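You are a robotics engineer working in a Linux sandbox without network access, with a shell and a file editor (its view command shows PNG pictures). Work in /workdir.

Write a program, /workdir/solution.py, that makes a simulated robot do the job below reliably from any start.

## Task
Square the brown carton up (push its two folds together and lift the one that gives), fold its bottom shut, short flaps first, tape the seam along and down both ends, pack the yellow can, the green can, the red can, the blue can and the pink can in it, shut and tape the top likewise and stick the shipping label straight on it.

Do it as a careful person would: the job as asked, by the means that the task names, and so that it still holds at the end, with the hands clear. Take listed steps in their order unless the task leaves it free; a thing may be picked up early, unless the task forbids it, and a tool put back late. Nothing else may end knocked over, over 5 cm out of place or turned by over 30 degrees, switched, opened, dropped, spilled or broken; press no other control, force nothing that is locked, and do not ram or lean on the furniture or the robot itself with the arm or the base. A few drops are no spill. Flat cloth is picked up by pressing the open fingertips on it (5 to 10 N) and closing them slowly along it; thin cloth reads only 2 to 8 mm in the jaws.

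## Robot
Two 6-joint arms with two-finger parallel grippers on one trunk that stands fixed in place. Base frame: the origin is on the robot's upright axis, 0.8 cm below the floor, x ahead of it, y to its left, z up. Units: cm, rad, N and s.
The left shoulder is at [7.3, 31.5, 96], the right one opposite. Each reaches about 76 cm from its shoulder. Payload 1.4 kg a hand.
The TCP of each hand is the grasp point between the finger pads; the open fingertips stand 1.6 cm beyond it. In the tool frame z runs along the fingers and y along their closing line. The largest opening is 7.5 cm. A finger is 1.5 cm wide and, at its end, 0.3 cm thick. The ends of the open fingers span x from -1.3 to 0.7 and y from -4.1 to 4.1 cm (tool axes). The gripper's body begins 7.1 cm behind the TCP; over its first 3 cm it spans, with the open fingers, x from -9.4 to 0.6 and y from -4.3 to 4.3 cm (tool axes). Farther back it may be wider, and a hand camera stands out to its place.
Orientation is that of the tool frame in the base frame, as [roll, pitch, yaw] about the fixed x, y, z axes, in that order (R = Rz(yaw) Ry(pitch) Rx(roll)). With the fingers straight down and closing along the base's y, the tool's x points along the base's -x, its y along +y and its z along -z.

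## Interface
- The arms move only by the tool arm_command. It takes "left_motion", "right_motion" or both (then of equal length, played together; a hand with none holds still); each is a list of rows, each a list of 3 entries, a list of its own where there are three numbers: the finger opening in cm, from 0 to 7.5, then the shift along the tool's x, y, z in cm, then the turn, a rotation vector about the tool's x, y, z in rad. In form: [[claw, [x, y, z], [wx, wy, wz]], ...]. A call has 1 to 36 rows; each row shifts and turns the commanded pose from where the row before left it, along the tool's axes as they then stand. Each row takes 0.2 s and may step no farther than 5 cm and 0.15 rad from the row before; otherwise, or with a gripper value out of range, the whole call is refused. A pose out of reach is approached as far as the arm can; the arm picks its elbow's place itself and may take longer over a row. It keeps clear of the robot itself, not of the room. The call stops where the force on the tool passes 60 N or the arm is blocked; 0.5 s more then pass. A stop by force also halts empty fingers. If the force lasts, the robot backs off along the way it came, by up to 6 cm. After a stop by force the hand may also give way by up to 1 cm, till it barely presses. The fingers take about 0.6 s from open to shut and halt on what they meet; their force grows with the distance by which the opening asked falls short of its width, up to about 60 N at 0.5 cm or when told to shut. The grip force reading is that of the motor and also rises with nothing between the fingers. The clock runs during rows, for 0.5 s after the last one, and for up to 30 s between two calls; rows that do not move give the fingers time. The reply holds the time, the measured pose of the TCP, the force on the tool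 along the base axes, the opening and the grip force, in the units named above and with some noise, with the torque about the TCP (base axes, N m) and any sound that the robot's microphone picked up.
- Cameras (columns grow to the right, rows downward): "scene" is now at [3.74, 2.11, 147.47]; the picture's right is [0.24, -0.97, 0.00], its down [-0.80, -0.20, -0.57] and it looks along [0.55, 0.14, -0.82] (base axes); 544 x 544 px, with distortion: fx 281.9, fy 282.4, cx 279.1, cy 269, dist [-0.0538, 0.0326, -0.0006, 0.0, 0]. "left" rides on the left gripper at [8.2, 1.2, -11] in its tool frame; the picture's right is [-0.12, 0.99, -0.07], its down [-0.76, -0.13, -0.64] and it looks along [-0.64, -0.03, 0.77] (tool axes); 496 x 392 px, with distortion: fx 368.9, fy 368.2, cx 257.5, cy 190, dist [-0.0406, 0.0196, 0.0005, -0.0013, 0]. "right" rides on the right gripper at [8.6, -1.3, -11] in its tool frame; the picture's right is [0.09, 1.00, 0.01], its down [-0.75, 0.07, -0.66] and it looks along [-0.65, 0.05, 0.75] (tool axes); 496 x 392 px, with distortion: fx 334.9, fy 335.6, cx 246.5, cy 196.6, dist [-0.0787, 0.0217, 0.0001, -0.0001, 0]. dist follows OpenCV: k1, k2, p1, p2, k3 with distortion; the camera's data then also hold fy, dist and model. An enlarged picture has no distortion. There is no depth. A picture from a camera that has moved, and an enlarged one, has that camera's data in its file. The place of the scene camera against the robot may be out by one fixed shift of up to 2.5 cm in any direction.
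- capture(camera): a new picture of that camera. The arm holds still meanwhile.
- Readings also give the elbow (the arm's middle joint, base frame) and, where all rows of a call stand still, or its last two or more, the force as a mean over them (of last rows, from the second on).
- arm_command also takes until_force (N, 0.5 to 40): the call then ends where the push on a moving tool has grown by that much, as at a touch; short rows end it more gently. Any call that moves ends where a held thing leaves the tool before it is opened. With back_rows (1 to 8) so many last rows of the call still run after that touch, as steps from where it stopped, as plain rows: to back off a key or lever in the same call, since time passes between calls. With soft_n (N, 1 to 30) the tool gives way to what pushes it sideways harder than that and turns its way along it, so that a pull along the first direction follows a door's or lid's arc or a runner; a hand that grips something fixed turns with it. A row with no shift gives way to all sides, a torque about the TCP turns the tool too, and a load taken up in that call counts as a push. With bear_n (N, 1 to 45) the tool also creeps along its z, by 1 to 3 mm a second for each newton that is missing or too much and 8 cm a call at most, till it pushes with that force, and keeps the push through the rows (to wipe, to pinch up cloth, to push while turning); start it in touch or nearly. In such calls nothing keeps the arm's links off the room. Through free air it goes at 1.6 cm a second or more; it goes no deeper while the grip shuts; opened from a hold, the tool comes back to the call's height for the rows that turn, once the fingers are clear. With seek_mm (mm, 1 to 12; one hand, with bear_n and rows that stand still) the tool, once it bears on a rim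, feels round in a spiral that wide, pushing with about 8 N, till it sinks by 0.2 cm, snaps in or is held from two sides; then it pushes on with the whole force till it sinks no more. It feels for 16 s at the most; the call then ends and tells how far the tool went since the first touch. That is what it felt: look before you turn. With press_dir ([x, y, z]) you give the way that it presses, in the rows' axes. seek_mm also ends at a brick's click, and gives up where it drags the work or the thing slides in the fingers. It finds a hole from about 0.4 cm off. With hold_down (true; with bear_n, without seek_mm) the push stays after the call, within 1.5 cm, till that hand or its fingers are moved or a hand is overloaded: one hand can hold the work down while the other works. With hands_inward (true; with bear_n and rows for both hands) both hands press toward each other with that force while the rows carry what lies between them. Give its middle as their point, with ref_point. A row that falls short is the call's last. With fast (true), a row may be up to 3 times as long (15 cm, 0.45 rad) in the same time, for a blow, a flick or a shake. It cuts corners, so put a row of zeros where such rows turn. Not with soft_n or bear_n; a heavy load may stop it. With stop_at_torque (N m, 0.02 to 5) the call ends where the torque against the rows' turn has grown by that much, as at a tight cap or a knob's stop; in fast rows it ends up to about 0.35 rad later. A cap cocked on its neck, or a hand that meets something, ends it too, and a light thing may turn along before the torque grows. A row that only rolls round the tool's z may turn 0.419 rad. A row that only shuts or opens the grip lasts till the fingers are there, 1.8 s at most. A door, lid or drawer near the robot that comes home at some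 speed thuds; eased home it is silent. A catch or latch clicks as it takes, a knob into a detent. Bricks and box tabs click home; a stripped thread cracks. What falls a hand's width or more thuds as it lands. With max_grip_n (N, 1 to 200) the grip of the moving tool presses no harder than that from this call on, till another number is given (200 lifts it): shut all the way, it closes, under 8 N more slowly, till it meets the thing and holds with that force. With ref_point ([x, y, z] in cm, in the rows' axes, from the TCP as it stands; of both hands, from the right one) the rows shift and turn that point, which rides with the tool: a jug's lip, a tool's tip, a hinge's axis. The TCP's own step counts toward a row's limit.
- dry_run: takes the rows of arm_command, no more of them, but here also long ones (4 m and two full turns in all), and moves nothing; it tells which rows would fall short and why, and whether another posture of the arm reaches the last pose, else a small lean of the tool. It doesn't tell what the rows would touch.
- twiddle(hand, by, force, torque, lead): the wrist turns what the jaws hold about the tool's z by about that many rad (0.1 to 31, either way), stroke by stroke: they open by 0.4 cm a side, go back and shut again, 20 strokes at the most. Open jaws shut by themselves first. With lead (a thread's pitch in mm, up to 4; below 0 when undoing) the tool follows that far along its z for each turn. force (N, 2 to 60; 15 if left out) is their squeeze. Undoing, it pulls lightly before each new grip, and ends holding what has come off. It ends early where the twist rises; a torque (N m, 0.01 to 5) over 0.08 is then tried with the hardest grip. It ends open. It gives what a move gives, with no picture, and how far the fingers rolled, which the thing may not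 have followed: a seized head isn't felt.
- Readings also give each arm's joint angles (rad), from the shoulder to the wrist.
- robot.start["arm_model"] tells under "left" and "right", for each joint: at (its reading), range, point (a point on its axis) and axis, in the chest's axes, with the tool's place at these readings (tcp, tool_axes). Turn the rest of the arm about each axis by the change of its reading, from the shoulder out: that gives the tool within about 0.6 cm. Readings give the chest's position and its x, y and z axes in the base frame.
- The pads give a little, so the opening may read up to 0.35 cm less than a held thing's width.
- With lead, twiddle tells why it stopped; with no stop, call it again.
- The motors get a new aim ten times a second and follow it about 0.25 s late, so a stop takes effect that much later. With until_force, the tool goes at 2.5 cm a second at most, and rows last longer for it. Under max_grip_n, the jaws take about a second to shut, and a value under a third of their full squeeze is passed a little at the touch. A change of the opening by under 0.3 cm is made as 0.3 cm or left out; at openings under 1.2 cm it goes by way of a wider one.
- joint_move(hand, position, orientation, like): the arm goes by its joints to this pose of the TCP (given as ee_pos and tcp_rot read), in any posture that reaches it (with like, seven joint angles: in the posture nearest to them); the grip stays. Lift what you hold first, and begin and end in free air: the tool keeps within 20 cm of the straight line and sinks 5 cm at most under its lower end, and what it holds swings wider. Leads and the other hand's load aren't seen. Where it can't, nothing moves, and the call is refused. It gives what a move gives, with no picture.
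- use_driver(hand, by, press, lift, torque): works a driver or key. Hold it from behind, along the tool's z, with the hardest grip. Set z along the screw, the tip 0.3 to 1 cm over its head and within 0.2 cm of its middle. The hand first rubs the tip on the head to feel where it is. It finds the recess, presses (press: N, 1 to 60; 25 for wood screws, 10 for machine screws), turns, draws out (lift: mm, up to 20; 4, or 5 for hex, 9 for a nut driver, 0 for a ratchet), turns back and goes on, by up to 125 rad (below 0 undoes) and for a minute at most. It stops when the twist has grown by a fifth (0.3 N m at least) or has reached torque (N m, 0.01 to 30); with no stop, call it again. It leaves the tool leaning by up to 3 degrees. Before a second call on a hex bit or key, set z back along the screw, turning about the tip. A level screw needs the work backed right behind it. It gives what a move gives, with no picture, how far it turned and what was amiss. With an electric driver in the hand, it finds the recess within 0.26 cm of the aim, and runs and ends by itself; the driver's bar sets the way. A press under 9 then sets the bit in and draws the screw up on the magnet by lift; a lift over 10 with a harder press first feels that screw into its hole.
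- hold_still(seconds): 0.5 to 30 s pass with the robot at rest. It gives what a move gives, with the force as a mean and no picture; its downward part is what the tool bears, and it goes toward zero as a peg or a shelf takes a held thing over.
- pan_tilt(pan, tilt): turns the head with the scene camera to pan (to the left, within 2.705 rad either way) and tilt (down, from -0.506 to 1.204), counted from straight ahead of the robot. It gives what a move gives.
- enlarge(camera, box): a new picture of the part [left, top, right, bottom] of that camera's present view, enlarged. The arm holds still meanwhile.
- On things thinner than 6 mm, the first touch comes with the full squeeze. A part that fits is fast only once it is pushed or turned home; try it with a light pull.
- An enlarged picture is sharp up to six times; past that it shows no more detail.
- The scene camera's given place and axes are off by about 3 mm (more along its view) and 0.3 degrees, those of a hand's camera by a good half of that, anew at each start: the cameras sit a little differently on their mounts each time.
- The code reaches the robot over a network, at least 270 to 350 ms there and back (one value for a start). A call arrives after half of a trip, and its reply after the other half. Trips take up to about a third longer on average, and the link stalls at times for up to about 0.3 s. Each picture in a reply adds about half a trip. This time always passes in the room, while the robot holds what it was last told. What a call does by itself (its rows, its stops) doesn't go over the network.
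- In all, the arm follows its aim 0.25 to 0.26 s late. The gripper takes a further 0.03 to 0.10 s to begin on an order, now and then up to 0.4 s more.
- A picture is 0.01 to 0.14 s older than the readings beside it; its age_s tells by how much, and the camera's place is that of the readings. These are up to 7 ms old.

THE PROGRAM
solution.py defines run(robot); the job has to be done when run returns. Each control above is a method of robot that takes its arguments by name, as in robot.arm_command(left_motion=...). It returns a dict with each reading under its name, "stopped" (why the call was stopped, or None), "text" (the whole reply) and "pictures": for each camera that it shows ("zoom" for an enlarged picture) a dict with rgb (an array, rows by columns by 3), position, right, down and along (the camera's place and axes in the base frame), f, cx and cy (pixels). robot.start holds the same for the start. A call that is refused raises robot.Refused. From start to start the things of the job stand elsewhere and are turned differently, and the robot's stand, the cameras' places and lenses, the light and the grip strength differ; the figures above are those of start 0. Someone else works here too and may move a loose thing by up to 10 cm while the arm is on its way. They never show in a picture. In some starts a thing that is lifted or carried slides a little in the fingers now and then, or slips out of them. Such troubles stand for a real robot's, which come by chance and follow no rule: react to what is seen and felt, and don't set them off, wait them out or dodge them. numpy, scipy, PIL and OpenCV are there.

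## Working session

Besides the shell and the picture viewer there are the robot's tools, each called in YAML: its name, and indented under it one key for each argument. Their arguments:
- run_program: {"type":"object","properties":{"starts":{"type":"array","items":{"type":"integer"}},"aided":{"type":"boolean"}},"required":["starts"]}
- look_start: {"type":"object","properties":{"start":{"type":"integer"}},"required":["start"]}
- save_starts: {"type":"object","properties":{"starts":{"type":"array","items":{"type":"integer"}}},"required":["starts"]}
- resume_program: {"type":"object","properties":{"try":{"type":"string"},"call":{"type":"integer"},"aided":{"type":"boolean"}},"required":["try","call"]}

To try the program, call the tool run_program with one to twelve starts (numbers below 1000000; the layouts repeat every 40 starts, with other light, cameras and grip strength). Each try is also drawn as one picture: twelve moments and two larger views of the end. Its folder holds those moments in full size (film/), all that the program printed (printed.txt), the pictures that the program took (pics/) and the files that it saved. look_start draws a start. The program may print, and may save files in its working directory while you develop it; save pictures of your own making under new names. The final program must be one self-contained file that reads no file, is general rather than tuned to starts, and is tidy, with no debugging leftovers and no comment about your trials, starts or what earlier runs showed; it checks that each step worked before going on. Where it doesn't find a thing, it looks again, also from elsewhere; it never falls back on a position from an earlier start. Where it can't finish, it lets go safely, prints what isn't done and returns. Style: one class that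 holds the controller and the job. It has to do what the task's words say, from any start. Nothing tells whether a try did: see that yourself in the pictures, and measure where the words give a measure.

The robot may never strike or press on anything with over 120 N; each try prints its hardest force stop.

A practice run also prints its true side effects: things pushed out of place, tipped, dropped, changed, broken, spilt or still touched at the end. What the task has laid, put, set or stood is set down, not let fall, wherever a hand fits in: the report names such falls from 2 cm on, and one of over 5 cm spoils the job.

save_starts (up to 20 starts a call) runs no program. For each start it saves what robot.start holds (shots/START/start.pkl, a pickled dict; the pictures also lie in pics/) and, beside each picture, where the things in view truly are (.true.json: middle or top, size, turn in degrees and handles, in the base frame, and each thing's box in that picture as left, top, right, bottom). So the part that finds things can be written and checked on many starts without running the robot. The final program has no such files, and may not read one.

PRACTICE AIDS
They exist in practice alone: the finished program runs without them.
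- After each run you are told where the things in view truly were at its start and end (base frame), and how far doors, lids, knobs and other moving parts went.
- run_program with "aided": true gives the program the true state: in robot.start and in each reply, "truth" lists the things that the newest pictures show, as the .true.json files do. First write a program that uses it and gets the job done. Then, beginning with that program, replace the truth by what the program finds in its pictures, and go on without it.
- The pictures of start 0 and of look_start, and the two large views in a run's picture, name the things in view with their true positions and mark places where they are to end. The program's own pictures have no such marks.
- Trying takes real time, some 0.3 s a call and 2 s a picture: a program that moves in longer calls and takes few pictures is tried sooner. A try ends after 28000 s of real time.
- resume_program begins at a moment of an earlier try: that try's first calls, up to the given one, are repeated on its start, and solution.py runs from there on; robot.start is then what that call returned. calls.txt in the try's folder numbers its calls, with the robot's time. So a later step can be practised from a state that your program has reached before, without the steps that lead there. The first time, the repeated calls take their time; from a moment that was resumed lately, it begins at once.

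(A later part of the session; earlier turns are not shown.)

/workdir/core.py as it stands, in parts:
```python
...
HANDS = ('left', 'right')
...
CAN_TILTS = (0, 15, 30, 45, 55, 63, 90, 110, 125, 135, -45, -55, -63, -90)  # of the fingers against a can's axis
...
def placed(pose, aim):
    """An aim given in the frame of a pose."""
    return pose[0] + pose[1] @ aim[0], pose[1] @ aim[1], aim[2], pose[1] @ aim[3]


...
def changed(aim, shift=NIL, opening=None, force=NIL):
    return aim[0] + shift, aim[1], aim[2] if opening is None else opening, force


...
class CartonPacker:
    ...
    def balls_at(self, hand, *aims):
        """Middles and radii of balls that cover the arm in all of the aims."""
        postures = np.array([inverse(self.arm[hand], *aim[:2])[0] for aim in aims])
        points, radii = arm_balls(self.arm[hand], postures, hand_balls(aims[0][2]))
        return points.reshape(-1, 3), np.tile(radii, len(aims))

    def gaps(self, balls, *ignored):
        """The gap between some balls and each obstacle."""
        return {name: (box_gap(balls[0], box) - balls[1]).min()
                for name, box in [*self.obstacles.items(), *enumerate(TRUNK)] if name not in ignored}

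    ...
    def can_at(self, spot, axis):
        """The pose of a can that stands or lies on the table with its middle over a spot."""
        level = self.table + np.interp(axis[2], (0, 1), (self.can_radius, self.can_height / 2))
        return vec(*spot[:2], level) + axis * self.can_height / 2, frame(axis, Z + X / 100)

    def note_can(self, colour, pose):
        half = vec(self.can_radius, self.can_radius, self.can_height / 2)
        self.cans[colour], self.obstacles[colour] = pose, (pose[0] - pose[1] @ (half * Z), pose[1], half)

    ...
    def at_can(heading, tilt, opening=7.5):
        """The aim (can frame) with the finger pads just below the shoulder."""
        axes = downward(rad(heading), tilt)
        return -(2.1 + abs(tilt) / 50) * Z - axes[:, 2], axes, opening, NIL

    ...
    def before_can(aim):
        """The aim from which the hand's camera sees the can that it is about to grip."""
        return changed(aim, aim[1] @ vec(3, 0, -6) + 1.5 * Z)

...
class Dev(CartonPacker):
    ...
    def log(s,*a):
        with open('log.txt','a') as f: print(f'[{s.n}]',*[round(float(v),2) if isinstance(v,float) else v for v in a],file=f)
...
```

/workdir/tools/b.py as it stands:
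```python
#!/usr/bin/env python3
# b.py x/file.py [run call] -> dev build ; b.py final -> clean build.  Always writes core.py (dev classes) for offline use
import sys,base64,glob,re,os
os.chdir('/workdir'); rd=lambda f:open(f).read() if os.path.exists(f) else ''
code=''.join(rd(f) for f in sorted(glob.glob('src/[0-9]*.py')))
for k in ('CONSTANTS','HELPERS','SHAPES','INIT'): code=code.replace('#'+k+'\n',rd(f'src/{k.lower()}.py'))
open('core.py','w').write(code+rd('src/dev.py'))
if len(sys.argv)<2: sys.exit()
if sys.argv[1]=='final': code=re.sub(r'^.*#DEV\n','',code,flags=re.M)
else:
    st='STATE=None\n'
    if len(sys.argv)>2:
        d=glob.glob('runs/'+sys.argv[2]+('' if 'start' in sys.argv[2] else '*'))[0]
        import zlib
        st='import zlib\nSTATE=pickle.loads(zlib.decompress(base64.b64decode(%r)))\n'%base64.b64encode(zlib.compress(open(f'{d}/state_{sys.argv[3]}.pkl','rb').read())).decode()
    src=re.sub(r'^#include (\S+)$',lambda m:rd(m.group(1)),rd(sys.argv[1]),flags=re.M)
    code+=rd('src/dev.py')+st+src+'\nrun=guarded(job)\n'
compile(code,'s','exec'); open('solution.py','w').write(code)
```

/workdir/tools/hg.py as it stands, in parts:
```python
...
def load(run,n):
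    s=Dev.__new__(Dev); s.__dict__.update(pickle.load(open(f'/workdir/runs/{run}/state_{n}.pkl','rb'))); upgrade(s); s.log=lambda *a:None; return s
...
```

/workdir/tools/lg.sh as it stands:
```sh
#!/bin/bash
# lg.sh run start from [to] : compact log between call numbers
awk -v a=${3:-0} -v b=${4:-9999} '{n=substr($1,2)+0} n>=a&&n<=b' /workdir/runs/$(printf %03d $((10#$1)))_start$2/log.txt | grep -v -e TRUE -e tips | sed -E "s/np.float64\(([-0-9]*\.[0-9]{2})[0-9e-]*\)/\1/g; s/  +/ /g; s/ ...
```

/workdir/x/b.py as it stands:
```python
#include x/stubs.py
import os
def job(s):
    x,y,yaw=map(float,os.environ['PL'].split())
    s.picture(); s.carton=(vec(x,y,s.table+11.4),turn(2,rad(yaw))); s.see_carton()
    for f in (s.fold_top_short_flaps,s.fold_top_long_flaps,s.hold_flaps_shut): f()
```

```bash
cd /workdir && cat src/60_tape.py; W=200 tools/lg.sh 107 259 453 500
```

```text
    # ------------------------------------------------------------------ taping

    @staticmethod
    def gun_grasp(way):
        """The aim (gun frame) at the handle: 1 is the grasp for taping, -1 has the hand the other way round."""
        return GUN_GRIP + (way - 1) * 0.7 * X, frame(vec(0.4 - 0.11 * way, 0, -1), way * X), 5.5, NIL

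    def way_to_grip_gun(self, pose):
        return 1 if self.margin('right', placed(pose, self.gun_grasp(1))) > -0.15 else -1

    def room_for_gun(self, pose):
        """How far it would lie from the other things and from the table's edge."""
        balls = pose[0] + GUN_BALLS[:, :3] @ pose[1].T, GUN_BALLS[:, 3]
        return min(3, *self.gaps(balls, 'table', *GUN_PARTS).values(), *[self.inside_table(p) - 2 for p in balls[0]])

    def lay_gun_aside(self):
        """Lays it well to the right of the work, pointing the way that suits taping."""
        def cost(pose):
            return (norm(pose[0] - self.gun[0]) + 1.5 * pose[0][1] - 30 * self.room_for_gun(pose)
                    + 300 * max(0.25 - self.margin('right', placed(pose, self.gun_grasp(1))), 0))

        self.grip_gun(self.way_to_grip_gun(self.gun))
        self.gun_home = self.gun_home or self.gun
        places = product(range(28, 50, 3), range(-46, -29, 3), (-80, -95))
        self.put_gun_down(min(((vec(x, y, self.gun[0][2]), turn(2, rad(yaw))) for x, y, yaw in places), key=cost))

    def put_gun_back(self):
        """Lays it where it was found, or just beside that if the carton stands too close."""
        if self.gun_home:
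            self.grip_gun(self.way_to_grip_gun(self.gun_home))
            (x, y, _), axes = self.gun_home
            poses = [(vec(x, y - shift, self.gun[0][2]), axes) for shift in (0, 1.5, 3)]
            self.put_gun_down(max(poses, key=self.room_for_gun))

    def take_gun(self):
        if self.way_to_grip_gun(self.gun) < 0:
            self.lay_gun_aside()
        self.grip_gun(1)

    def crowding(self, aim):
        """By how much the right hand comes too close to the trunk."""
        return np.clip(2.3 - self.gaps(self.balls_at('right', changed(aim, opening=5.5)))[0], 0, 3.2)

    def grip_gun(self, way):
        p, axes, opening, _ = grasp = self.gun_grasp(way)
        for _ in range(4):
            before = self.gun
            aim = p, turn(0, self.crowding(placed(before, grasp)) / 8 * before[1][1, 0]) @ axes, opening, NIL
            self.travel('right', changed(aim, 9 * Z), self.gun)
            self.see_gun('right')
            if apart(self.gun, before) < 2 and self.aim['right'][2] == opening:
                self.move(self.gun, 2, right=[changed(aim, 5 * Z), aim])
                self.grip(0, 'right')
                if 1.5 < self.opening('right') < 3.2:
                    self.hold_gun_at(p, axes)
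                    for part in GUN_PARTS:
                        del self.obstacles[part]
                    self.nudge('right', 12 * Z)
                    return
                self.grip(opening, 'right')
                self.nudge('right', 9 * Z)
        raise RuntimeError('the tape gun could not be gripped')

    def hold_gun_at(self, p, axes):
        """Notes the tool's pose in the gun's frame."""
        self.held['right'] = {'name': 'tape gun', 'grasp': (p, axes, 0, NIL), 'tip': (GUN_ROLLER - p) @ axes, 'weight': 4.5,
                              'middle': (vec(2, -0.5, 0) - p) @ axes,
                              'balls': np.c_[(GUN_BALLS[:, :3] - p) @ axes, GUN_BALLS[:, 3]]}

    def see_gun_in_hand(self):
        """Notes how far the gun has pivoted between the fingers, which takes its roller off the seam."""
        def shape(x, eye):
            return gun_shape(placed(self.pose('right'), (*undone((p, turn(1, x[3]) @ axes)), 0, NIL)))[:4]

        self.travel('right', self.roller_at(14.5, 6, 12), self.carton)
        (p, axes, _, _), roller = self.held['right']['grasp'], self.tip('right')
        self.held['right'] = None
        guesses = [np.r_[roller, pivot] for pivot in (0, -0.15, 0.15)]
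        numbers, share = self.match(self.picture(at=roller, half=14), shape, guesses, 0, np.diag([0, 0, 0, 0.1]))
        self.log('pivot', deg(numbers[3]), share)  #DEV
        self.hold_gun_at(p, turn(1, numbers[3] * (share > 0.78)) @ axes)

    def put_gun_down(self, pose):
        grasp = self.held['right']['grasp']
        self.gun = pose = pose[0] + self.crowding(placed(pose, grasp)) * X, pose[1]
        self.travel('right', changed(grasp, 11 * Z), pose)
        self.move(pose, right=changed(grasp, 1.5 * Z))
        self.move(pose, 0.5, right=changed(grasp, 0.3 * Z))
        self.held['right'] = None
        self.move(pose, right=grasp, dwell=2)
        self.grip(5, 'right')
        self.nudge('right', 9 * Z)
        self.see_gun('right')

    def roller_at(self, x, z, lean, along=0, up=0):
        """The aim (carton frame) with the roller over the seam and the handle leaning toward the robot."""
        axes = turn(1, -rad(lean)) @ np.c_[-Z, X, -Y]
        aim = placed((vec(x, 0, z) - axes @ GUN_ROLLER, axes), self.held['right']['grasp'])
        return changed(aim, force=vec(along, 0, up))

    def roll(self, *waypoints, step=0.5, dwell=0):
        """Moves the gun while the left hand leans against its push, and gives the roller's x and z."""
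        hold, along = self.aim['left'], self.carton[1][:, 0]
        aims = [placed(self.carton, self.roller_at(*waypoint)) for waypoint in waypoints]
        n = len(self.sounds)  #DEV
        self.move(step=step, dwell=dwell, right=aims,
                  left=[changed(hold, force=hold[3] * Z - along * (aim[3] @ along)) for aim in aims])
        x, y, z = (self.tip('right') - self.carton[0]) @ self.carton[1]
        self.log('roll', vec(*waypoints[-1]), 'at', vec(x, y, z), 'F', (self.push('right') @ self.carton[1]).round(), 'lean', round(deg(np.arcsin((self.pose('right')[1] @ self.held['right']['grasp'][1].T)[2, 1]))), 'rips', self.sounds[n:].count('rip'))  #DEV
        return x, z

    @staticmethod
    def across_seam(height, opening, force=0):
        """The left hand's aim with one fingertip on each long flap, at the near end."""
        return touch(vec(-6.5, 0, height + 0.2), frame(0.3 * X - Z, -X), opening, -force * Z)

    def hold_flaps_shut(self):
        self.approach(left=lambda: self.across_seam(8.5, 7.5))
        self.move(self.carton, 1, dwell=3, left=[self.across_seam(*waypoint) for waypoint in (
            (7, 7.5), (3.6, 7.5), (2, 6.3, 4), (1, 5.7, 8), (0, 5.5, 24), (0, 3, 24))])
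        self.expect('the long flaps do not go down', 'left')

    def tape_seam(self):
        """With the flaps held shut: up the far end, along the seam and down the near end, feeling for both edges."""
        def beside_seam(height, force=0):
            return touch(vec(-2, 6.3, height + 0.2), self.long_fork('left', 90)[1], 0, -force * Z)

        self.flaps[:] = 90
        self.see_carton()
        self.travel('right', self.roller_at(14.5, 3, 12), self.carton)
        self.sounds = ''
        self.move(self.carton, right=[self.roller_at(14, -6, 8), self.roller_at(12.4, -6, 8)])
        wall = self.roll((11.5, -6, 8, -6), dwell=2)[0]
        x = wall = self.roll((wall, -5, 8, -5, 1), (wall, -1.5, 14, -4.5, 1), step=0.4)[0]
        for height in np.arange(-1.1, 4, 0.35):
            x, top = self.roll((wall, height, 14, -4.5 if x > wall - 0.3 else -2.5, 0.7), step=0.2)
            if x < wall - 1:
                break
        self.sounds += 'edge '
        top = self.roll((wall - 1.2, top + 0.1, 14))[1]
        self.roll((wall - 1.2, top - 0.1, 14, 0, -5.5))
        top = self.roll((wall - 5.5, top, 3, -1, -6))[1]
        self.move(left=[changed(self.aim['left']), changed(self.aim['left'], self.carton[1] @ vec(-2, 2, 2.5))])
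        self.move(self.carton, left=[changed(beside_seam(3), vec(-4, 1, 0)), beside_seam(3), beside_seam(0), beside_seam(0, 20)])
        self.snap('hold2', self.carton[0], 16)  #DEV
        top = self.roll((0, top, 20, -1, -6), (-7, top, 38, -1, -6), (-9.5, top, 43, -1, -4.5), step=0.6)[1]
        for place in np.arange(-10.2, -16, -0.5):
            x, z = self.roll((place, top, 45, -0.5, np.interp(place, (-11.7, -10.7), (-2.7, -4))), step=0.25)
            if z < top - 0.7:
                break
        x = self.roll((x, top - 1.5, 50, 0, -1), (x, top - 1.7, 54, 4, -1), step=0.4)[0]
        self.sounds += 'edge '
        self.cut_tape(*self.roll((x, top - 6.2, 54, 4.5, -1.5), step=0.4))
        self.move(self.carton, left=[beside_seam(0), beside_seam(7)])
        self.log('sounds', self.sounds)  #DEV
        if not re.search(WHOLE_STRIP, self.sounds):
            raise RuntimeError('the tape did not run from end to end')

    def cut_tape(self, x, z):
        """Tips the blade onto the tape, and takes the gun off the carton."""
        self.roll((x, z, 40, 5), (x - 0.5, z - 0.3, 28, 5), dwell=1)
        self.roll((x - 3, z, 30), (x - 3.5, 7, 30), step=1.5)
        self.snap('cut', self.carton[0], 16)  #DEV
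[453] see carton [41.9 -0.2 85.9 -13 94 90 90 51 46] 0.96 T bt48 ft53 lt89 lw87 rt89
[453] CP tape t 968.9
[455] see tape gun [25.8 -38.1 77.3 -87] 1.0 off [0.2 0 0.1 1]
[458] STOP stopped in row 8 (right hand): the held thing left the tool; the commanded pose is now the measured one
[458] TROUBLE the tape gun slipped out of the hand
[464] LEANT 14.23
[467] SEARCH carton
[469] see carton [41.4 -0.1 85.9 -13 94 85 82 52 46] 0.95 T 
[469] spill 0.0
[470] see carton [29.2 -38.3 85.9 -1 95 -10 28 37 -162] 0.22 T 
[470] spill 0.02
[471] see carton [60.3 -1 85.9 24 95 -120 43 19 -162] 0.59 T 
[471] spill 0.25
[472] see carton [41.7 -0.1 85.9 -13 94 85 82 51 46] 0.96 T 
[472] CP tape t 1002.4
[474] see tape gun [22.4 -35.3 77.3 -83] 1.0 off [0.2 -0.2 0.1 1.1]
[476] see tape gun [22.4 -35.3 77.3 -84] 0.97 off [0.2 -0.2 0.1 -0.2]
[477] TEXT right hand out of reach, approached as far as the arm can: row 2 (row 2: the arm would meet the robot's body; short by 1.1 cm and 0.017 rad)
[478] TROUBLE a move failed: out of reach
[484] LEANT 15.89
[486] SEARCH carton
[488] see carton [42 -0.2 85.9 -13 94 93 37 51 46] 0.96 T 
[488] spill 0.01
[489] see carton [59.3 -0.1 85.9 15 94 -125 47 21 -14] 0.64 T 
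[489] spill 0.2
[490] see carton [42 -0.2 85.9 -13 94 93 37 51 46] 0.96 T 
[490] CP tape t 1033.9
[491] TEXT right hand out of reach, approached as far as the arm can: row 22 (row 22: the arm would meet the robot's body; short by 0.4 cm and 0.052 rad)
[492] TROUBLE a move failed: out of reach
[492] FAILED | a move failed: out of reach
[498] LEANT 22.92
[500] CP end t 1060.3
```

```bash
cd /workdir && ls runs/107_start258 | grep -E "p3[0-9]{2}" | grep jpg | tr '\n' ' '; grep -n -A3 -E "^(30[3-7])" runs/107_start258/calls.txt | cut -c1-200 | head -20; rm -f /tmp/m.jpg; python3 - <<'E'
import cv2,numpy as np,glob
fs=sorted(glob.glob('runs/107_start258/p3*.jpg'))
pick=[f for f in fs if f[-5] in 'slr'][:6]
print(pick)
im=[cv2.resize(cv2.imread(f),(520,440)) for f in pick]
cv2.imwrite('/tmp/m.jpg',np.vstack([np.hstack(im[:3]),np.hstack(im[3:6])]))
E
```

```text
p301l.jpg p315s.jpg p316z.jpg p317z.jpg p318s.jpg p319z.jpg p320z.jpg p321z.jpg p323l.jpg p325l.jpg p327l.jpg p330r.jpg p332r.jpg p334r.jpg 303:303 636.3 s arm_command
304:304 638.0 s arm_command
305:305 640.1 s arm_command
306:306 642.1 s arm_command
307:307 643.2 s arm_command
308-308 644.7 s arm_command
309-309 645.8 s arm_command
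310-310 646.9 s joint_move
['runs/107_start258/p301l.jpg', 'runs/107_start258/p315s.jpg', 'runs/107_start258/p318s.jpg', 'runs/107_start258/p323l.jpg', 'runs/107_start258/p325l.jpg', 'runs/107_start258/p327l.jpg']
```

View /tmp/m.jpg

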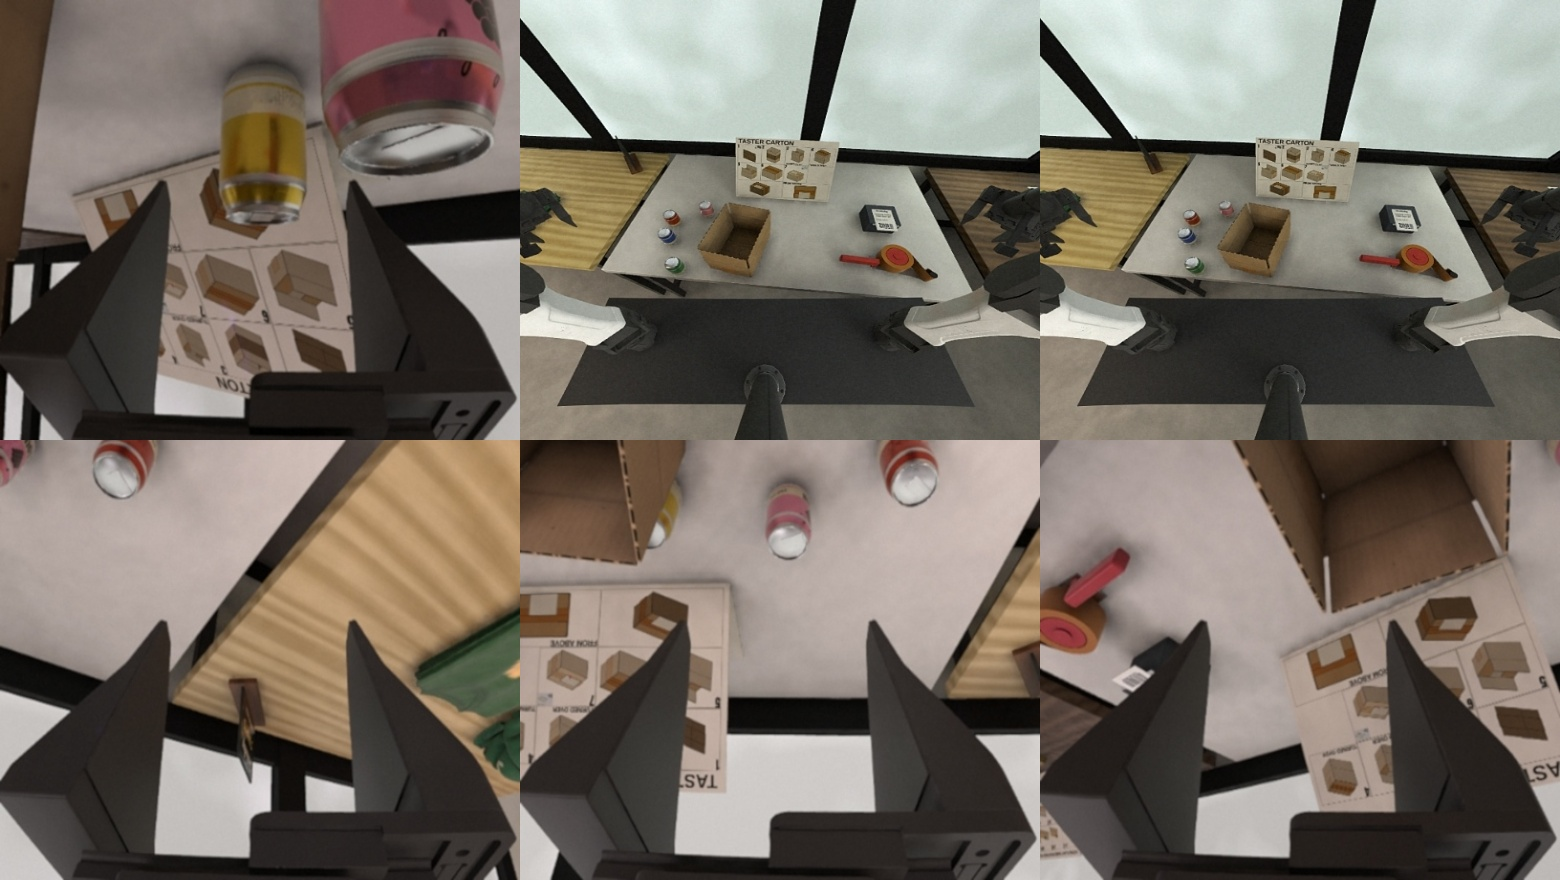

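```bash
cd /workdir && cat tools/tl2.py; cat tools/o.py | head -40; grep -n "def turn_carton" -A32 src/55_fold.py src/50_square.py | cut -d- -f3- | cut -c1-150 | head -90; grep -n "def slide_carton" -A28 src/*.py | cut -d- -f3- | cut -c1-150
```

```text
import sys; sys.path.insert(0,"/workdir/tools"); from hg import *; from o import *
import time
run,n,colour=sys.argv[1],int(sys.argv[2]),sys.argv[3]
s=load(run,n)
print({k:v[0].round() for k,v in s.cans.items() if k not in s.packed})
for x,y in eval(sys.argv[4]):
    row=[]; t0=time.time()
    for yaw in range(0,360,45):
        s.note_can(colour,s.can_at((x,y),turn(2,rad(yaw))@X)); seq=[]
        s.carry_can=lambda hand,colour,tilt,goal,free:(s.note_can(colour,goal),seq.append(hand[0].replace('l','')+str(tilt)+'LU'[int(goal[1][2,2]>.5)]))
        try:
            for _ in range(5):
                if s.cans[colour][1][2,2]<.5 or not s.can_grasp('left',colour,s.cans[colour],SLOTS[colour][3:4],12): s.shift_can(colour)
        except RuntimeError: seq.append('X')
        row.append(','.join(seq))
    print(x,y,' | '.join(row),'%.0fs'%(time.time()-t0),flush=True)
import sys,glob,os; sys.path.insert(0,'/workdir'); os.environ['OMP_NUM_THREADS']='1'
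from core import *
def rundir(r=None): return sorted(glob.glob('/workdir/runs/*'),key=os.path.getmtime)[-1] if r is None else glob.glob('/workdir/runs/'+str(r).zfill(3)+('' if 'start' in str(r) else '_*'))[0]
def loadf(f):
    c=pickle.load(open(f[:-4]+'.pkl','rb')); c['rgb']=cv2.imread(f)[...,::-1].copy(); t=os.path.dirname(f)+'/truth_'+os.path.basename(f)[1:-5]+'.json'
    c['truth']={a['name']:a for a in json.load(open(t))} if os.path.exists(t) else {}; return c
def loadp(run,n): return loadf(glob.glob(rundir(run)+'/p%03d?.jpg'%n)[0])
def shot_truth(k):
    return {t['name']:t for f in glob.glob(f'/workdir/shots/{k}/pics/*.true.json') for t in json.load(open(f))['things']}
def draw(im,c,P,col=(0,255,255),r=1):
    for u in project(c,np.array(P)).reshape(-1,2): cv2.circle(im,(int(u[0]*8),int(u[1]*8)),r*8,col,-1,cv2.LINE_AA,3)
def sheet(ims,cols,size=None,f='/tmp/m.jpg'):
    ims=[cv2.resize(i,size,interpolation=cv2.INTER_AREA) for i in ims] if size else list(ims); ims+=[ims[0]*0]*(-len(ims)%cols)
    cv2.imwrite(f,np.vstack([np.hstack(ims[i:i+cols]) for i in range(0,len(ims),cols)]))
def offline(c,f=None):
    "a Dev with the state of a saved picture"
    s=Dev.__new__(Dev); s.can_height=9; s.__dict__.update(c['state']); upgrade(s); s.joints=lambda h:c['q'][h]; s.opening=lambda h:c['w'][h]; s.overview=c; s.log=lambda *a:None
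    c.setdefault('camera','scene' if c['rgb'].shape[0]==c['rgb'].shape[1] else min(HANDS,key=lambda h:norm(s.pose(h)[0]-c['position'])))
    return s
def overlay(s,text=''):
    c,canvas,clear,_=s.last_match; im=np.clip(c['rgb'][...,::-1]*1.3,0,255).astype(np.uint8); k=cv2.resize(canvas,im.shape[1::-1],interpolation=0)
    im[cv2.resize(clear,im.shape[1::-1],interpolation=0)==0,0]=120
    im[:-1,:-1][(k[1:,:-1]!=k[:-1,:-1])|(k[:-1,1:]!=k[:-1,:-1])]=(0,255,0); cv2.putText(im,text,(5,30),0,1,(0,255,255),2); return im
def lognums(d,key): return [int(l[1:l.index(']')]) for l in open(d+'/log.txt') if key in l]
def cshape(s):
    def shape(x,eye):
        p,axes=pose_of(x)
        if s.stance!='lying': return carton_shape((p, axes), p[2] - s.table, x[4], x[5:], eye, 'red' not in s.obstacles)
        rim = turn(1, -rad(x[4])) @ X * WIDTH / 2 + vec(0, -HEIGHT / 2, BOARD / 2)
        return carton_shape((p + axes @ rim, axes @ turn(0, np.pi / 2)), HEIGHT + FLAP, x[4], x[5:], eye)
    return shape
src/55_fold.py:84:    def turn_carton(self, goal):
        """Leads the carton by a long flap to a pose."""
        def grasp(hand, side, x, lean, camera):
            flap = side * WIDTH / 2 * Y, turn(0, side * rad(max(self.flaps[2 + (side > 0)], 0)))
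            return hand, [placed(flap, (vec(x, 0, z), frame(lean * X - Z, camera * X), 5, NIL)) for z in (11, 10, 6)]

        def reach(choice):
            return self.margin(choice[0], *[placed(pose, choice[1][0]) for pose in poses])

        if apart(self.carton, goal) < 2.5:
            return
        poses = [between(self.carton, goal, t) for t in np.linspace(0, 1, 7)]
        sides = [side for side, angle in zip((-1, 1), self.flaps[2:]) if angle < self.flaps[2:].min() + 15]
        hand, (above, near, pinch) = max(starmap(grasp, product(HANDS, sides, (-5, 5), (-0.5, 0.5), (-1, 1))), key=reach)
        self.park(OTHER[hand])
        self.approach(**{hand: lambda: above})
        self.move(self.carton, **{hand: [near, pinch]})
        self.pinch_flaps(hand)
        self.move(**{hand: [placed(between(self.carton, goal, t), changed(pinch, opening=0)) for t in np.linspace(0, 1, 7)]})
        self.grip(5, hand)
        self.move(goal, **{hand: above})
        self.carton = goal
        self.see_carton()
        if apart(self.carton, goal) > 6:
            raise RuntimeError('the carton does not follow the hand')

    def pinch_flaps(self, *hands):
        self.grip(0, *hands)
        if not all(0.12 < self.opening(hand) < 1 for hand in hands):
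            raise RuntimeError('the fingers missed a flap')

    @staticmethod
    def long_fork(hand, angle, radius=LEVER, force=0, opening=3.5, shift=NIL):

src/55_fold.py:151:    def turn_carton_over(self):
        """Lifts it between a left fingertip, as the pivot, and the open right fingers, which roll it round."""
        def hold(hand, height, roll, tilt, force=11, gap=0):
            wall = (WIDTH + BOARD) / 2 + gap
            if hand == 'left':
                way = turn(1, -rad(np.interp(height, (12, 29), (20, 60)))) @ -Z
                return touch(vec(0, wall, height), frame(0.4 * way - Y, -X - way[0] * Z), 0, -force * Y)
            axes = turn(0, -rad(tilt)) @ turn(1, rad(roll + 12)) @ frame(Y, X)
            return touch(vec(0, -wall - 1.7 * np.sin(rad(tilt)), height), axes, 3.2, force * Y)

        def room(pose):
            arms = [self.balls_at(hand, *[placed(pose, hold(hand, *w)) for w in landing]) for hand in HANDS]
            return min(1, *[gap for balls in arms for gap in self.gaps(balls, 'carton').values()])

        if self.stance == 'upright':
            return
        start, top, end, down = 11.4, 29, 7.3, (-(HEIGHT + FLAP) * Z, EYE)
        landing = [(end, 180, 16), (end, 180, 16, 0), (end + 0.5, 180, 18, 0, 1.5), (end + 6, 180, 20, 0, 4)]
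        self.approach(**{hand: lambda hand=hand: placed(down, hold(hand, start + 2, 22, 18, 0, 4)) for hand in HANDS})
        foot = (self.carton[0] + down[0], self.carton[1])
        goal = max(((self.bench + vec(x, y, 0), turn(2, rad(-16))) for x in (0, 2) for y in (0, 3, -2, 6)), key=room)
        self.move_both(foot, hold, [(start, 10, 15, 0, 2), (start, 0, 15, 0), (start, 0, 15)], step=0.7, dwell=1)
        self.show('squeezed')  #DEV
        self.move_both(foot, hold, [(20, 0, 8)])
        self.move_both(goal, hold, [(top, roll, 0) for roll in range(0, 181, 30)])
        self.show('rolled'); self.snap('rolled', goal[0] + 29 * Z)  #DEV
        self.stance, self.flaps = 'upright', np.zeros(4)
        self.carton, self.shear = (goal[0] + (HEIGHT + BOARD) * Z, goal[1]), 180 - self.shear
        self.move_both(goal, hold, [(13, 180, 8)])
        self.expect('the carton has slid in the hands', *HANDS)
        self.move_both(goal, hold, landing, step=0.7)
        self.see_carton()

src/55_fold.py:190:    def slide_carton(self, goal):
        """Takes the packed carton between both hands and leads it to a pose."""
        def move(pose, *waypoints):
            self.move_both((NIL, EYE), partial(self.clasp, pose), waypoints, step=1)

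        if apart(self.carton, goal) < 2:
            return
        self.approach(**{hand: lambda hand=hand: placed(undone(self.carton), self.clasp(self.carton, hand, 3, 0, 3))
                         for hand in HANDS})
        move(self.carton, (1.7,), (0,), (0, 12))
        self.move(step=1, **{hand: [self.clasp(between(self.carton, goal, t), hand, 0, 12) for t in (0.3, 0.6, 1)]
                             for hand in HANDS})
        self.catch_up()
        move(goal, (0, 12), (0,), (1,), (2.5, 0, 4))
        self.carton = goal
        self.see_carton()
        if apart(self.carton, goal) > 3:
            raise RuntimeError('the carton does not follow the hands')

    def fold_top_short_flaps(self):
        """Folds one after the other onto the cans, and leaves one left fingertip on each, since they spring back."""
        def near(angle, radius=5.4, force=0, tilt=25):
            return on_flap(-X, 0.45 * Y, angle, radius, force, 4, tilt)

        def far(angle, radius=5.3, force=0):
            return on_flap(X, -0.3 * Y, angle, radius, force, 4, np.clip(angle / 5, 0, 12) - radius)

        def bridge(angle):
            return on_flap(X, -0.55 * Y, angle, 6.9, 0, 7.5, 0, 2.5 * Y)
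```

```bash
cd /workdir && sed -n 1,75p src/50_square.py
```

```text
    # ------------------------------------------------------------------ squaring up

    @staticmethod
    def at_fold(hand, x, z, force=NIL):
        """Shut fingers that point down and in at a fold of the flat carton."""
        return touch(vec(x, 0, z), frame(-SIDE[hand] * X - Z, -Y), 0, force)

    def squaring_zone(self, pose):
        """Balls that cover the room needed to slide the flat carton to a pose, open it and work on it."""
        sheet = np.array([(x, y, 0.5) for x in np.linspace(-9, 24, 9) for y in np.linspace(-11.5, 11.5, 7)])
        sweep = np.vstack([p + sheet @ axes.T for p, axes in (between(self.carton, pose, t) for t in (0.35, 0.7, 1))])
        overhang = pose[0] + np.array([(-18, y, 9) for y in range(-12, 13, 4)]) @ pose[1].T
        arms = [self.balls_at(hand, placed(pose, self.at_fold(hand, x, 0.8))) for hand, x in zip(HANDS, (-12, 27))]
        later = self.bench + vec((0, 0, 16), (-8, 14, 5), (-2, 12, 5), (5, 10, 5))
        return (np.vstack([sweep, overhang, later, arms[0][0], arms[1][0]]),
                np.r_[[2.5] * (len(sweep) + len(overhang)), 18, 8, 8, 8, arms[0][1], arms[1][1]])

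    def squaring_place(self):
        """The place for the flat carton that is near the bench and has the fewest things in the way."""
        def cost(pose):
            gaps = self.gaps(self.squaring_zone(pose), 'table', 'carton')
            margin = min(self.margin(hand, placed(pose, self.at_fold(hand, x, 3))) for hand, x in zip(HANDS, (-11, 27)))
            return (sum(4 * (gap < 1) if name in SLOTS else 5 * max(2 - gap, 0) ** 2 for name, gap in gaps.items())
                    + 100 * max(0.33 - margin, 0) + norm(pose[0] - self.bench - 4 * Y) + 0.3 * abs(deg(yaw_of(pose)) + 90))

        return min(((self.bench + vec(x, y, 0), turn(2, rad(yaw))) for x in (-1, 1, 3, 5) for y in range(-2, 23, 2)
                    for yaw in (-105, -97, -90, -83, -75)), key=cost)

    def make_room(self):
        """Puts aside what is in the way, and slides the flat carton to where both hands get at its folds."""
        for _ in range(4):
            place = self.squaring_place()
            if min(self.gaps(self.squaring_zone(place))[part] for part in GUN_PARTS) < 0.3 and not self.gun_home:
                self.lay_gun_aside()
                place = self.squaring_place()
            zone = self.squaring_zone(place)
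            self.log('place', place[0], deg(yaw_of(place)), {k: round(float(v), 1) for k, v in self.gaps(zone, 'table', 'carton').items() if v < 2})  #DEV
            for colour in sorted(SLOTS, key=lambda name: -self.cans[name][0][1]):
                x, y, _ = self.cans[colour][0]
                if self.gaps(zone)[colour] < 1 or y < 20 and x < 60:
                    self.shift_can(colour, zone)
            self.slide_flat_carton(place)
            room = min(self.gaps(self.squaring_zone(self.carton), 'table', 'carton').values())
            self.log('room', room, apart(self.carton, place))  #DEV
            if apart(self.carton, place) < (3.5 if room > 0.2 else 1):
                return
        raise RuntimeError('the flat carton does not slide')

    def slide_flat_carton(self, place):
        def press(hand, height, force=0):
            point = vec(7.5 + 13 * SIDE[hand], np.clip(36 - start[0][0], -4.5, 7), height)
            to_base = (ARMS[hand][1] - start[0]) @ start[1] - point
            return touch(point, downward(np.arctan2(to_base[1], to_base[0]), 3), 0, -force * Z)

        def drag(hand):
            way = [placed(between(self.carton, place, t), press(hand, 0.8, 6)) for t in np.linspace(0, 1, 7)]
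            pull = way[-1][0] - way[0][0]
            return [changed(aim, force=aim[3] + pull / max(norm(pull) / 3, 1)) for aim in way]

        start = self.carton
        self.approach(**{hand: partial(press, hand, 6) for hand in HANDS})
        self.move_both(self.carton, press, [(1,), (0.8, 6)])
        self.move(**{hand: drag(hand) for hand in HANDS})
        self.catch_up()
        self.move_both(place, press, [(1,), (8,)])
        self.carton = place
        self.see_carton()

    def approach(self, **aims):
        """Takes the hands to aims in the carton's frame, and follows if the carton has been moved meanwhile."""
        for _ in range(4):
            before = self.carton
            for hand, aim in aims.items():
                self.travel(hand, aim(), self.carton)
```

```bash
cd /workdir && cat > tools/slips.py <<'E'
import glob,re,sys
for d in sorted(glob.glob('/workdir/runs/1*_start*')):
    if int(d.split('/')[-1][:3])<int(sys.argv[1]): continue
    try: L=open(d+'/log.txt').read().split('\n')
    except Exception: continue
    for i,l in enumerate(L):
        m=re.search(r'TROUBLE the (.*) slipped',l)
        if m:
            g=[x for x in L[:i] if 'gripped' in x or 'see tape gun' in x][-1]; st=[x for x in L[:i] if 'STOP' in x][-1]
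            a=[x for x in L[i:] if 'see '+m[1] in x]
            k=next((j for j,x in enumerate(L[i:]) if 'CHECKPOINT' in x),len(L))
            a=[x for x in L[i:i+k] if 'see '+m[1] in x] or a[:1]
            best=max(a,key=lambda x:float(re.findall(r'\] ([0-9.]+)',x)[0])) if a else ''
            f=lambda x:re.sub(r' +',' ',x).replace('[ ','[')
            print(d.split('/')[-1],m[1],f(g)[:42],'|',f(st)[:30],'|',f(best)[f(best).find('[',1):][:60])
E
python3 tools/slips.py 100 | cut -c1-200
```

```text
101_start193 yellow can [292] gripped | l [26.6 45.5 78.6] lag [-0 | [293] STOP stopped in row 4 (l | [26.4 44.7 82.2 0. 2.83] 0.81 off [0.4 -0.3 0.2 -0. ]
101_start198 yellow can [320] gripped | l [59. 36.2 79.2] lag [-0. | [321] STOP stopped in row 6 (l | [66.2 36.4 83. 0. 2.53] 0.48 off [1.6 0.3 2.3 -0. ]
101_start225 pink can [410] gripped | l [49.3 35.7 79.2] lag [-0 | [411] STOP stopped in row 5 (l | [58.3 41.6 82.4 0. 2.75] 0.55 off [1.2 1. 2.5 -0. ]
103_start198 yellow can [343] gripped | l [64.4 36.2 76.4] lag [-0 | [344] STOP stopped in row 7 (l | [64.7 35.2 79.2 14. 1. 2.53 8.29] 0.79 off [0.1 -0.2 -0. 90.
106_start243 blue can [354] gripped | l [45.1 50.3 79.8] lag [-0 | [355] STOP stopped in row 5 (l | [46.5 50.9 78.7 0. 0. 2.67 8.98] 0.79 off [0.3 0.1 -0. 0. ]
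106_start249 blue can [439] gripped | l [63.3 11.3 78.5] lag [-0 | [440] STOP stopped in row 7 (l | [61.1 12.8 78. 0. 0. 2.67 9.03] 0.53 off [-0.7 -0.2 0. 0. ]
106_start251 pink can [369] gripped | l [41.2 32.6 78.7] lag [-0 | [371] STOP stopped in row 16 ( | [35.7 24.3 79. 240. 1. 2.83 8.38] 0.63 off [0.6 -0.4 0.2 90.
107_start254 red can [129] gripped | l [56.5 23.3 80.3] lag [-0 | [130] STOP stopped in row 7 (l | [24.8 34. 81.4 228. 1. 2.83 8.66] 0.77 off [1.4 0.2 -0. 90. 
107_start254 red can [372] gripped | l [24. 33.8 76.9] lag [-0. | [373] STOP stopped in row 5 (l | [25. 35.7 79.6 210. 1. 2.83 8.66] 0.76 off [1.4 0.5 -0. 90. 
107_start257 yellow can [297] gripped | l [27.7 36.8 78.9] lag [-0 | [298] STOP stopped in row 5 (l | [33.5 41.2 80.4 37. 1. 2.73 9.23] 0.87 off [0.1 -0.1 -0.2 90
107_start257 yellow can [318] gripped | l [34. 41.2 75.5] lag [-0. | [319] STOP stopped in row 8 (l | [34.9 40.6 78.5 57. 1. 2.73 9.23] 0.81 off [-0.1 -0. -0.2 90
107_start258 yellow can [304] gripped | l [62.6 14. 78.3] lag [0.1 | [306] STOP stopped in row 5 (l | [53.7 8.7 77.9 -90. 0. 2.67 8.54] 0.32 off [-1.1 0.2 0. 0. ]
107_start259 tape gun [455] see tape gun [25.8 -38.1 77.3 -87. ] | [458] STOP stopped in row 8 (r | [22.4 -35.3 77.3 -83. ] 1.0 off [0.2 -0.2 0.1 1.1]
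```

```bash
cd /workdir && cat > /tmp/t1.py <<'E'
import sys; sys.path.insert(0,"/workdir/tools"); from hg import *; from o import *
for run,n,colour in (('107_start254',387,'red'),('107_start257',335,'yellow'),('107_start258',299,'yellow')):
    s=load(run,n)
    if '258' in run: s.note_can(colour,s.can_at((54.8,8.5),Z))
    print(run,{k:v[0].round() for k,v in s.cans.items() if k not in s.packed}, s.cans[colour][1][:,2], s.obstacles[colour][0])
    pose=s.cans[colour]
    for hand in HANDS:
      out=[]
      for tilt, heading in product(CAN_TILTS, range(0, 360, 10)):
            aim = placed(pose, s.at_can(heading, tilt))
            askew, margin = abs(aim[1][2, 1]), s.margin(hand, aim, changed(aim, 3 * Z))
            if askew < 0.6 and margin > 0.1:
                g=s.gaps(s.balls_at(hand, aim, s.before_can(aim)), colour); g1=s.gaps(s.balls_at(hand, aim), colour)
                out.append((round(min(g.values()),1),round(min(g1.values()),1),tilt,heading,round(margin,2),{k:round(float(v),1) for k,v in g.items() if v<-0.3}))
      for o in sorted(out,key=lambda o:-o[0])[:7]: print(' ',hand,*o)
E
python3 tools/b.py >/dev/null; python3 /tmp/t1.py | cut -c1-260
```

```text
107_start254 {'red': array([21., 33., 78.]), 'blue': array([24., 41., 84.]), 'pink': array([28., 54., 84.])} [-0.86 -0.51  0.  ] [25.02 35.66 77.7 ]
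  left -1.5 -1.5 -90 150 0.69 {'blue': -1.5}
  left -2.1 -2.1 -90 160 0.7 {'blue': -2.1}
  left -2.6 -2.6 -90 170 0.63 {'blue': -2.6}
  left -3.1 -3.1 -90 180 0.58 {'blue': -3.1}
  left -3.9 -3.9 -90 190 0.55 {'blue': -3.9}
  left -4.0 -4.0 -90 210 0.57 {'blue': -4.0, 0: -1.7}
  left -4.5 -4.5 -90 200 0.55 {'blue': -4.5, 0: -0.7, 1: -1.0}
  right -6.1 -6.1 -55 150 0.14 {'blue': -1.0, 0: -6.1}
  right -6.5 -4.4 -45 160 0.13 {'blue': -1.2, 0: -6.5, 1: -0.4}
  right -6.9 -4.2 -45 150 0.37 {'blue': -0.9, 0: -6.9}
  right -7.7 -7.7 0 150 0.48 {'table': -1.1, 0: -7.7, 1: -3.6, 3: -4.2}
  right -7.8 -7.8 0 210 0.13 {'table': -1.8, 'blue': -0.6, 0: -7.8, 1: -7.4, 3: -4.6}
  right -8.0 -8.0 0 160 0.43 {'table': -0.5, 'blue': -0.6, 0: -8.0, 1: -4.2, 3: -4.3}
  right -8.1 -8.1 0 200 0.19 {'table': -1.1, 'blue': -0.8, 0: -8.1, 1: -6.8, 3: -4.5}
107_start257 {'yellow': array([37., 44., 76.]), 'green': array([63., 29., 83.]), 'red': array([47., 51., 83.]), 'blue': array([40., 38., 83.]), 'pink': array([64., 18., 83.])} [0.54 0.84 0.  ] [34.86 40.57 76.17]
  left -1.2 -1.2 125 330 0.2 {'blue': -1.2}
  left -1.4 -1.4 55 330 0.25 {'blue': -1.4}
  left -1.4 -1.4 135 340 0.16 {'blue': -1.4}
  left -1.5 -1.5 55 340 0.23 {'red': -0.9, 'blue': -1.5}
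  left -1.5 -1.5 63 330 0.47 {'blue': -1.5}
  left -1.5 -1.5 110 330 0.43 {'blue': -1.5}
  left -1.5 -1.5 125 340 0.28 {'blue': -1.5}
107_start258 {'yellow': array([55.,  8., 82.]), 'green': array([29., 31., 82.]), 'red': array([52., 38., 82.]), 'blue': array([42., 37., 82.]), 'pink': array([57., 24., 82.])} [0. 0. 1.] [54.8   8.5  77.85]
  left -1.4 -1.4 30 90 0.21 {'carton': -1.4}
  left -1.4 -1.3 30 100 0.35 {'carton': -1.4}
  left -1.8 -1.8 -45 270 0.32 {'carton': -1.8, 'pink': -1.8}
  left -1.9 -1.9 45 100 0.68 {'carton': -1.9, 'pink': -0.5}
  left -2.0 -2.0 -45 260 0.12 {'carton': -0.9, 'pink': -2.0}
  left -2.3 -2.3 55 100 0.67 {'carton': -2.3, 'pink': -0.5}
  left -2.4 -2.4 55 110 0.77 {'carton': -2.4}
  right 0.1 0.1 63 270 0.38 {}
  right -0.1 -0.1 55 270 0.2 {}
  right -0.7 -0.7 63 260 0.66 {'carton': -0.7}
  right -0.8 -0.8 55 260 0.46 {'carton': -0.8}
  right -0.9 -0.9 45 260 0.17 {'carton': -0.9}
  right -1.6 -1.4 45 250 0.33 {'carton': -1.6}
  right -1.6 -1.4 55 250 0.66 {'carton': -1.6}
```

```bash
cd /workdir && W=150 tools/lg.sh 107 254 108 165 | grep -v spill; W=150 tools/lg.sh 107 254 368 388 | grep -v spill
```

```text
[110] gripped | l [51.5 36.9 80.4] lag [-0.1 -0.2 -0.4] F [-0 0 2] w 5.64
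[116] see pink can [32.9 26.1 79.5 0 0 2.83 8.66] 0.81 off [1.8 0.5 -0 0]
[119] gripped | l [32.8 26.1 80.7] lag [-0.2 0.2 -0.2] F [-0 -0 2] w 5.59
[126] see red can [56.6 23.4 79.5 0 0 2.83 8.66] 0.7 off [1.9 0.5 -0 0]
[129] gripped | l [56.5 23.3 80.3] lag [-0.3 0 -0.3] F [-1 0 2] w 5.59
[130] STOP stopped in row 7 (left hand): the held thing left the tool; the commanded pose is now the measured one
[130] TROUBLE the red can slipped out of the hand
[139] SEARCH carton
[141] see carton [50.4 7.4 75.2 -85 2 0 0 0 0] 0.97 T 
[142] see carton [50.5 7.5 75.2 -85 2 0 0 0 0] 0.97 T 
[142] SEARCH red can
[144] see red can [24.8 34 81.4 228 1 2.83 8.66] 0.77 off [1.4 0.2 -0 90]
[144] CP lay_carton_open t 237.3
[144] place [42 12 75.17] -90.0 {'leaflet': 1.7, 'gun handle': 1.9}
[147] see carton [50.5 7.5 75.2 -85 2 0 0 0 0] 0.93 T lw2
[149] short [1.5 -0.1 0] [0.9 -0.6 0]
[150] short [1.4 -0.1 0] [0.8 -0.6 -0]
[151] short [1.3 -0.1 0] [0.7 -0.5 0]
[154] see carton [41.6 11.7 75.2 -90 2 0 0 0 0] 0.94 T lw2
[154] room 2.31 0.56
[154] CP room t 262.6
[157] see carton [41.6 12 75.2 -90 2 0 0 0 0] 0.97 T lw2
[158] expect a hand does not get down to its fold [-0.4 -0.1 0.3] [-0.3 -0.1 0.1]
[158] level 74.87 {'left': 0.09, 'right': -0.09}
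[161] seated | l [41.6 22.5 75] lag [-0.1 0 0.1] F [-0 -9 -3] w 0.0 | r [41.5 -13.3 76] lag [-0.1 -0 0] F [-0 9 -1] w 0.0
[163] lifted 7.9 | l [40.7 19.5 75.8] lag [-1 -3 0.8] F [0 3 0] w 0.0 | r [40.8 -6.2 86.8] lag [-0.7 2.1 0.4] F [0 0 -1] w 0.0
[163] TROUBLE the fold does not give
[368] CP pack_can red t 749.6
[372] gripped | l [24 33.8 76.9] lag [-0.3 -0.1 -0.3] F [1 -0 2] w 5.59
[373] STOP stopped in row 5 (left hand): the held thing left the tool; the commanded pose is now the measured one
[373] TROUBLE the red can slipped out of the hand
[379] LEANT 14.34
[382] SEARCH carton
[384] see carton [37.4 8.8 86.3 -18 91 -2 1 -4 1] 0.98 T 
[385] see carton [37.4 8.8 86.3 -18 91 -2 1 -4 1] 0.98 T 
[385] SEARCH red can
[387] see red can [25 35.7 79.6 210 1 2.83 8.66] 0.76 off [1.4 0.5 -0 90]
[387] CP pack_can red t 777.4
[387] TROUBLE there is no free spot for the red can
```

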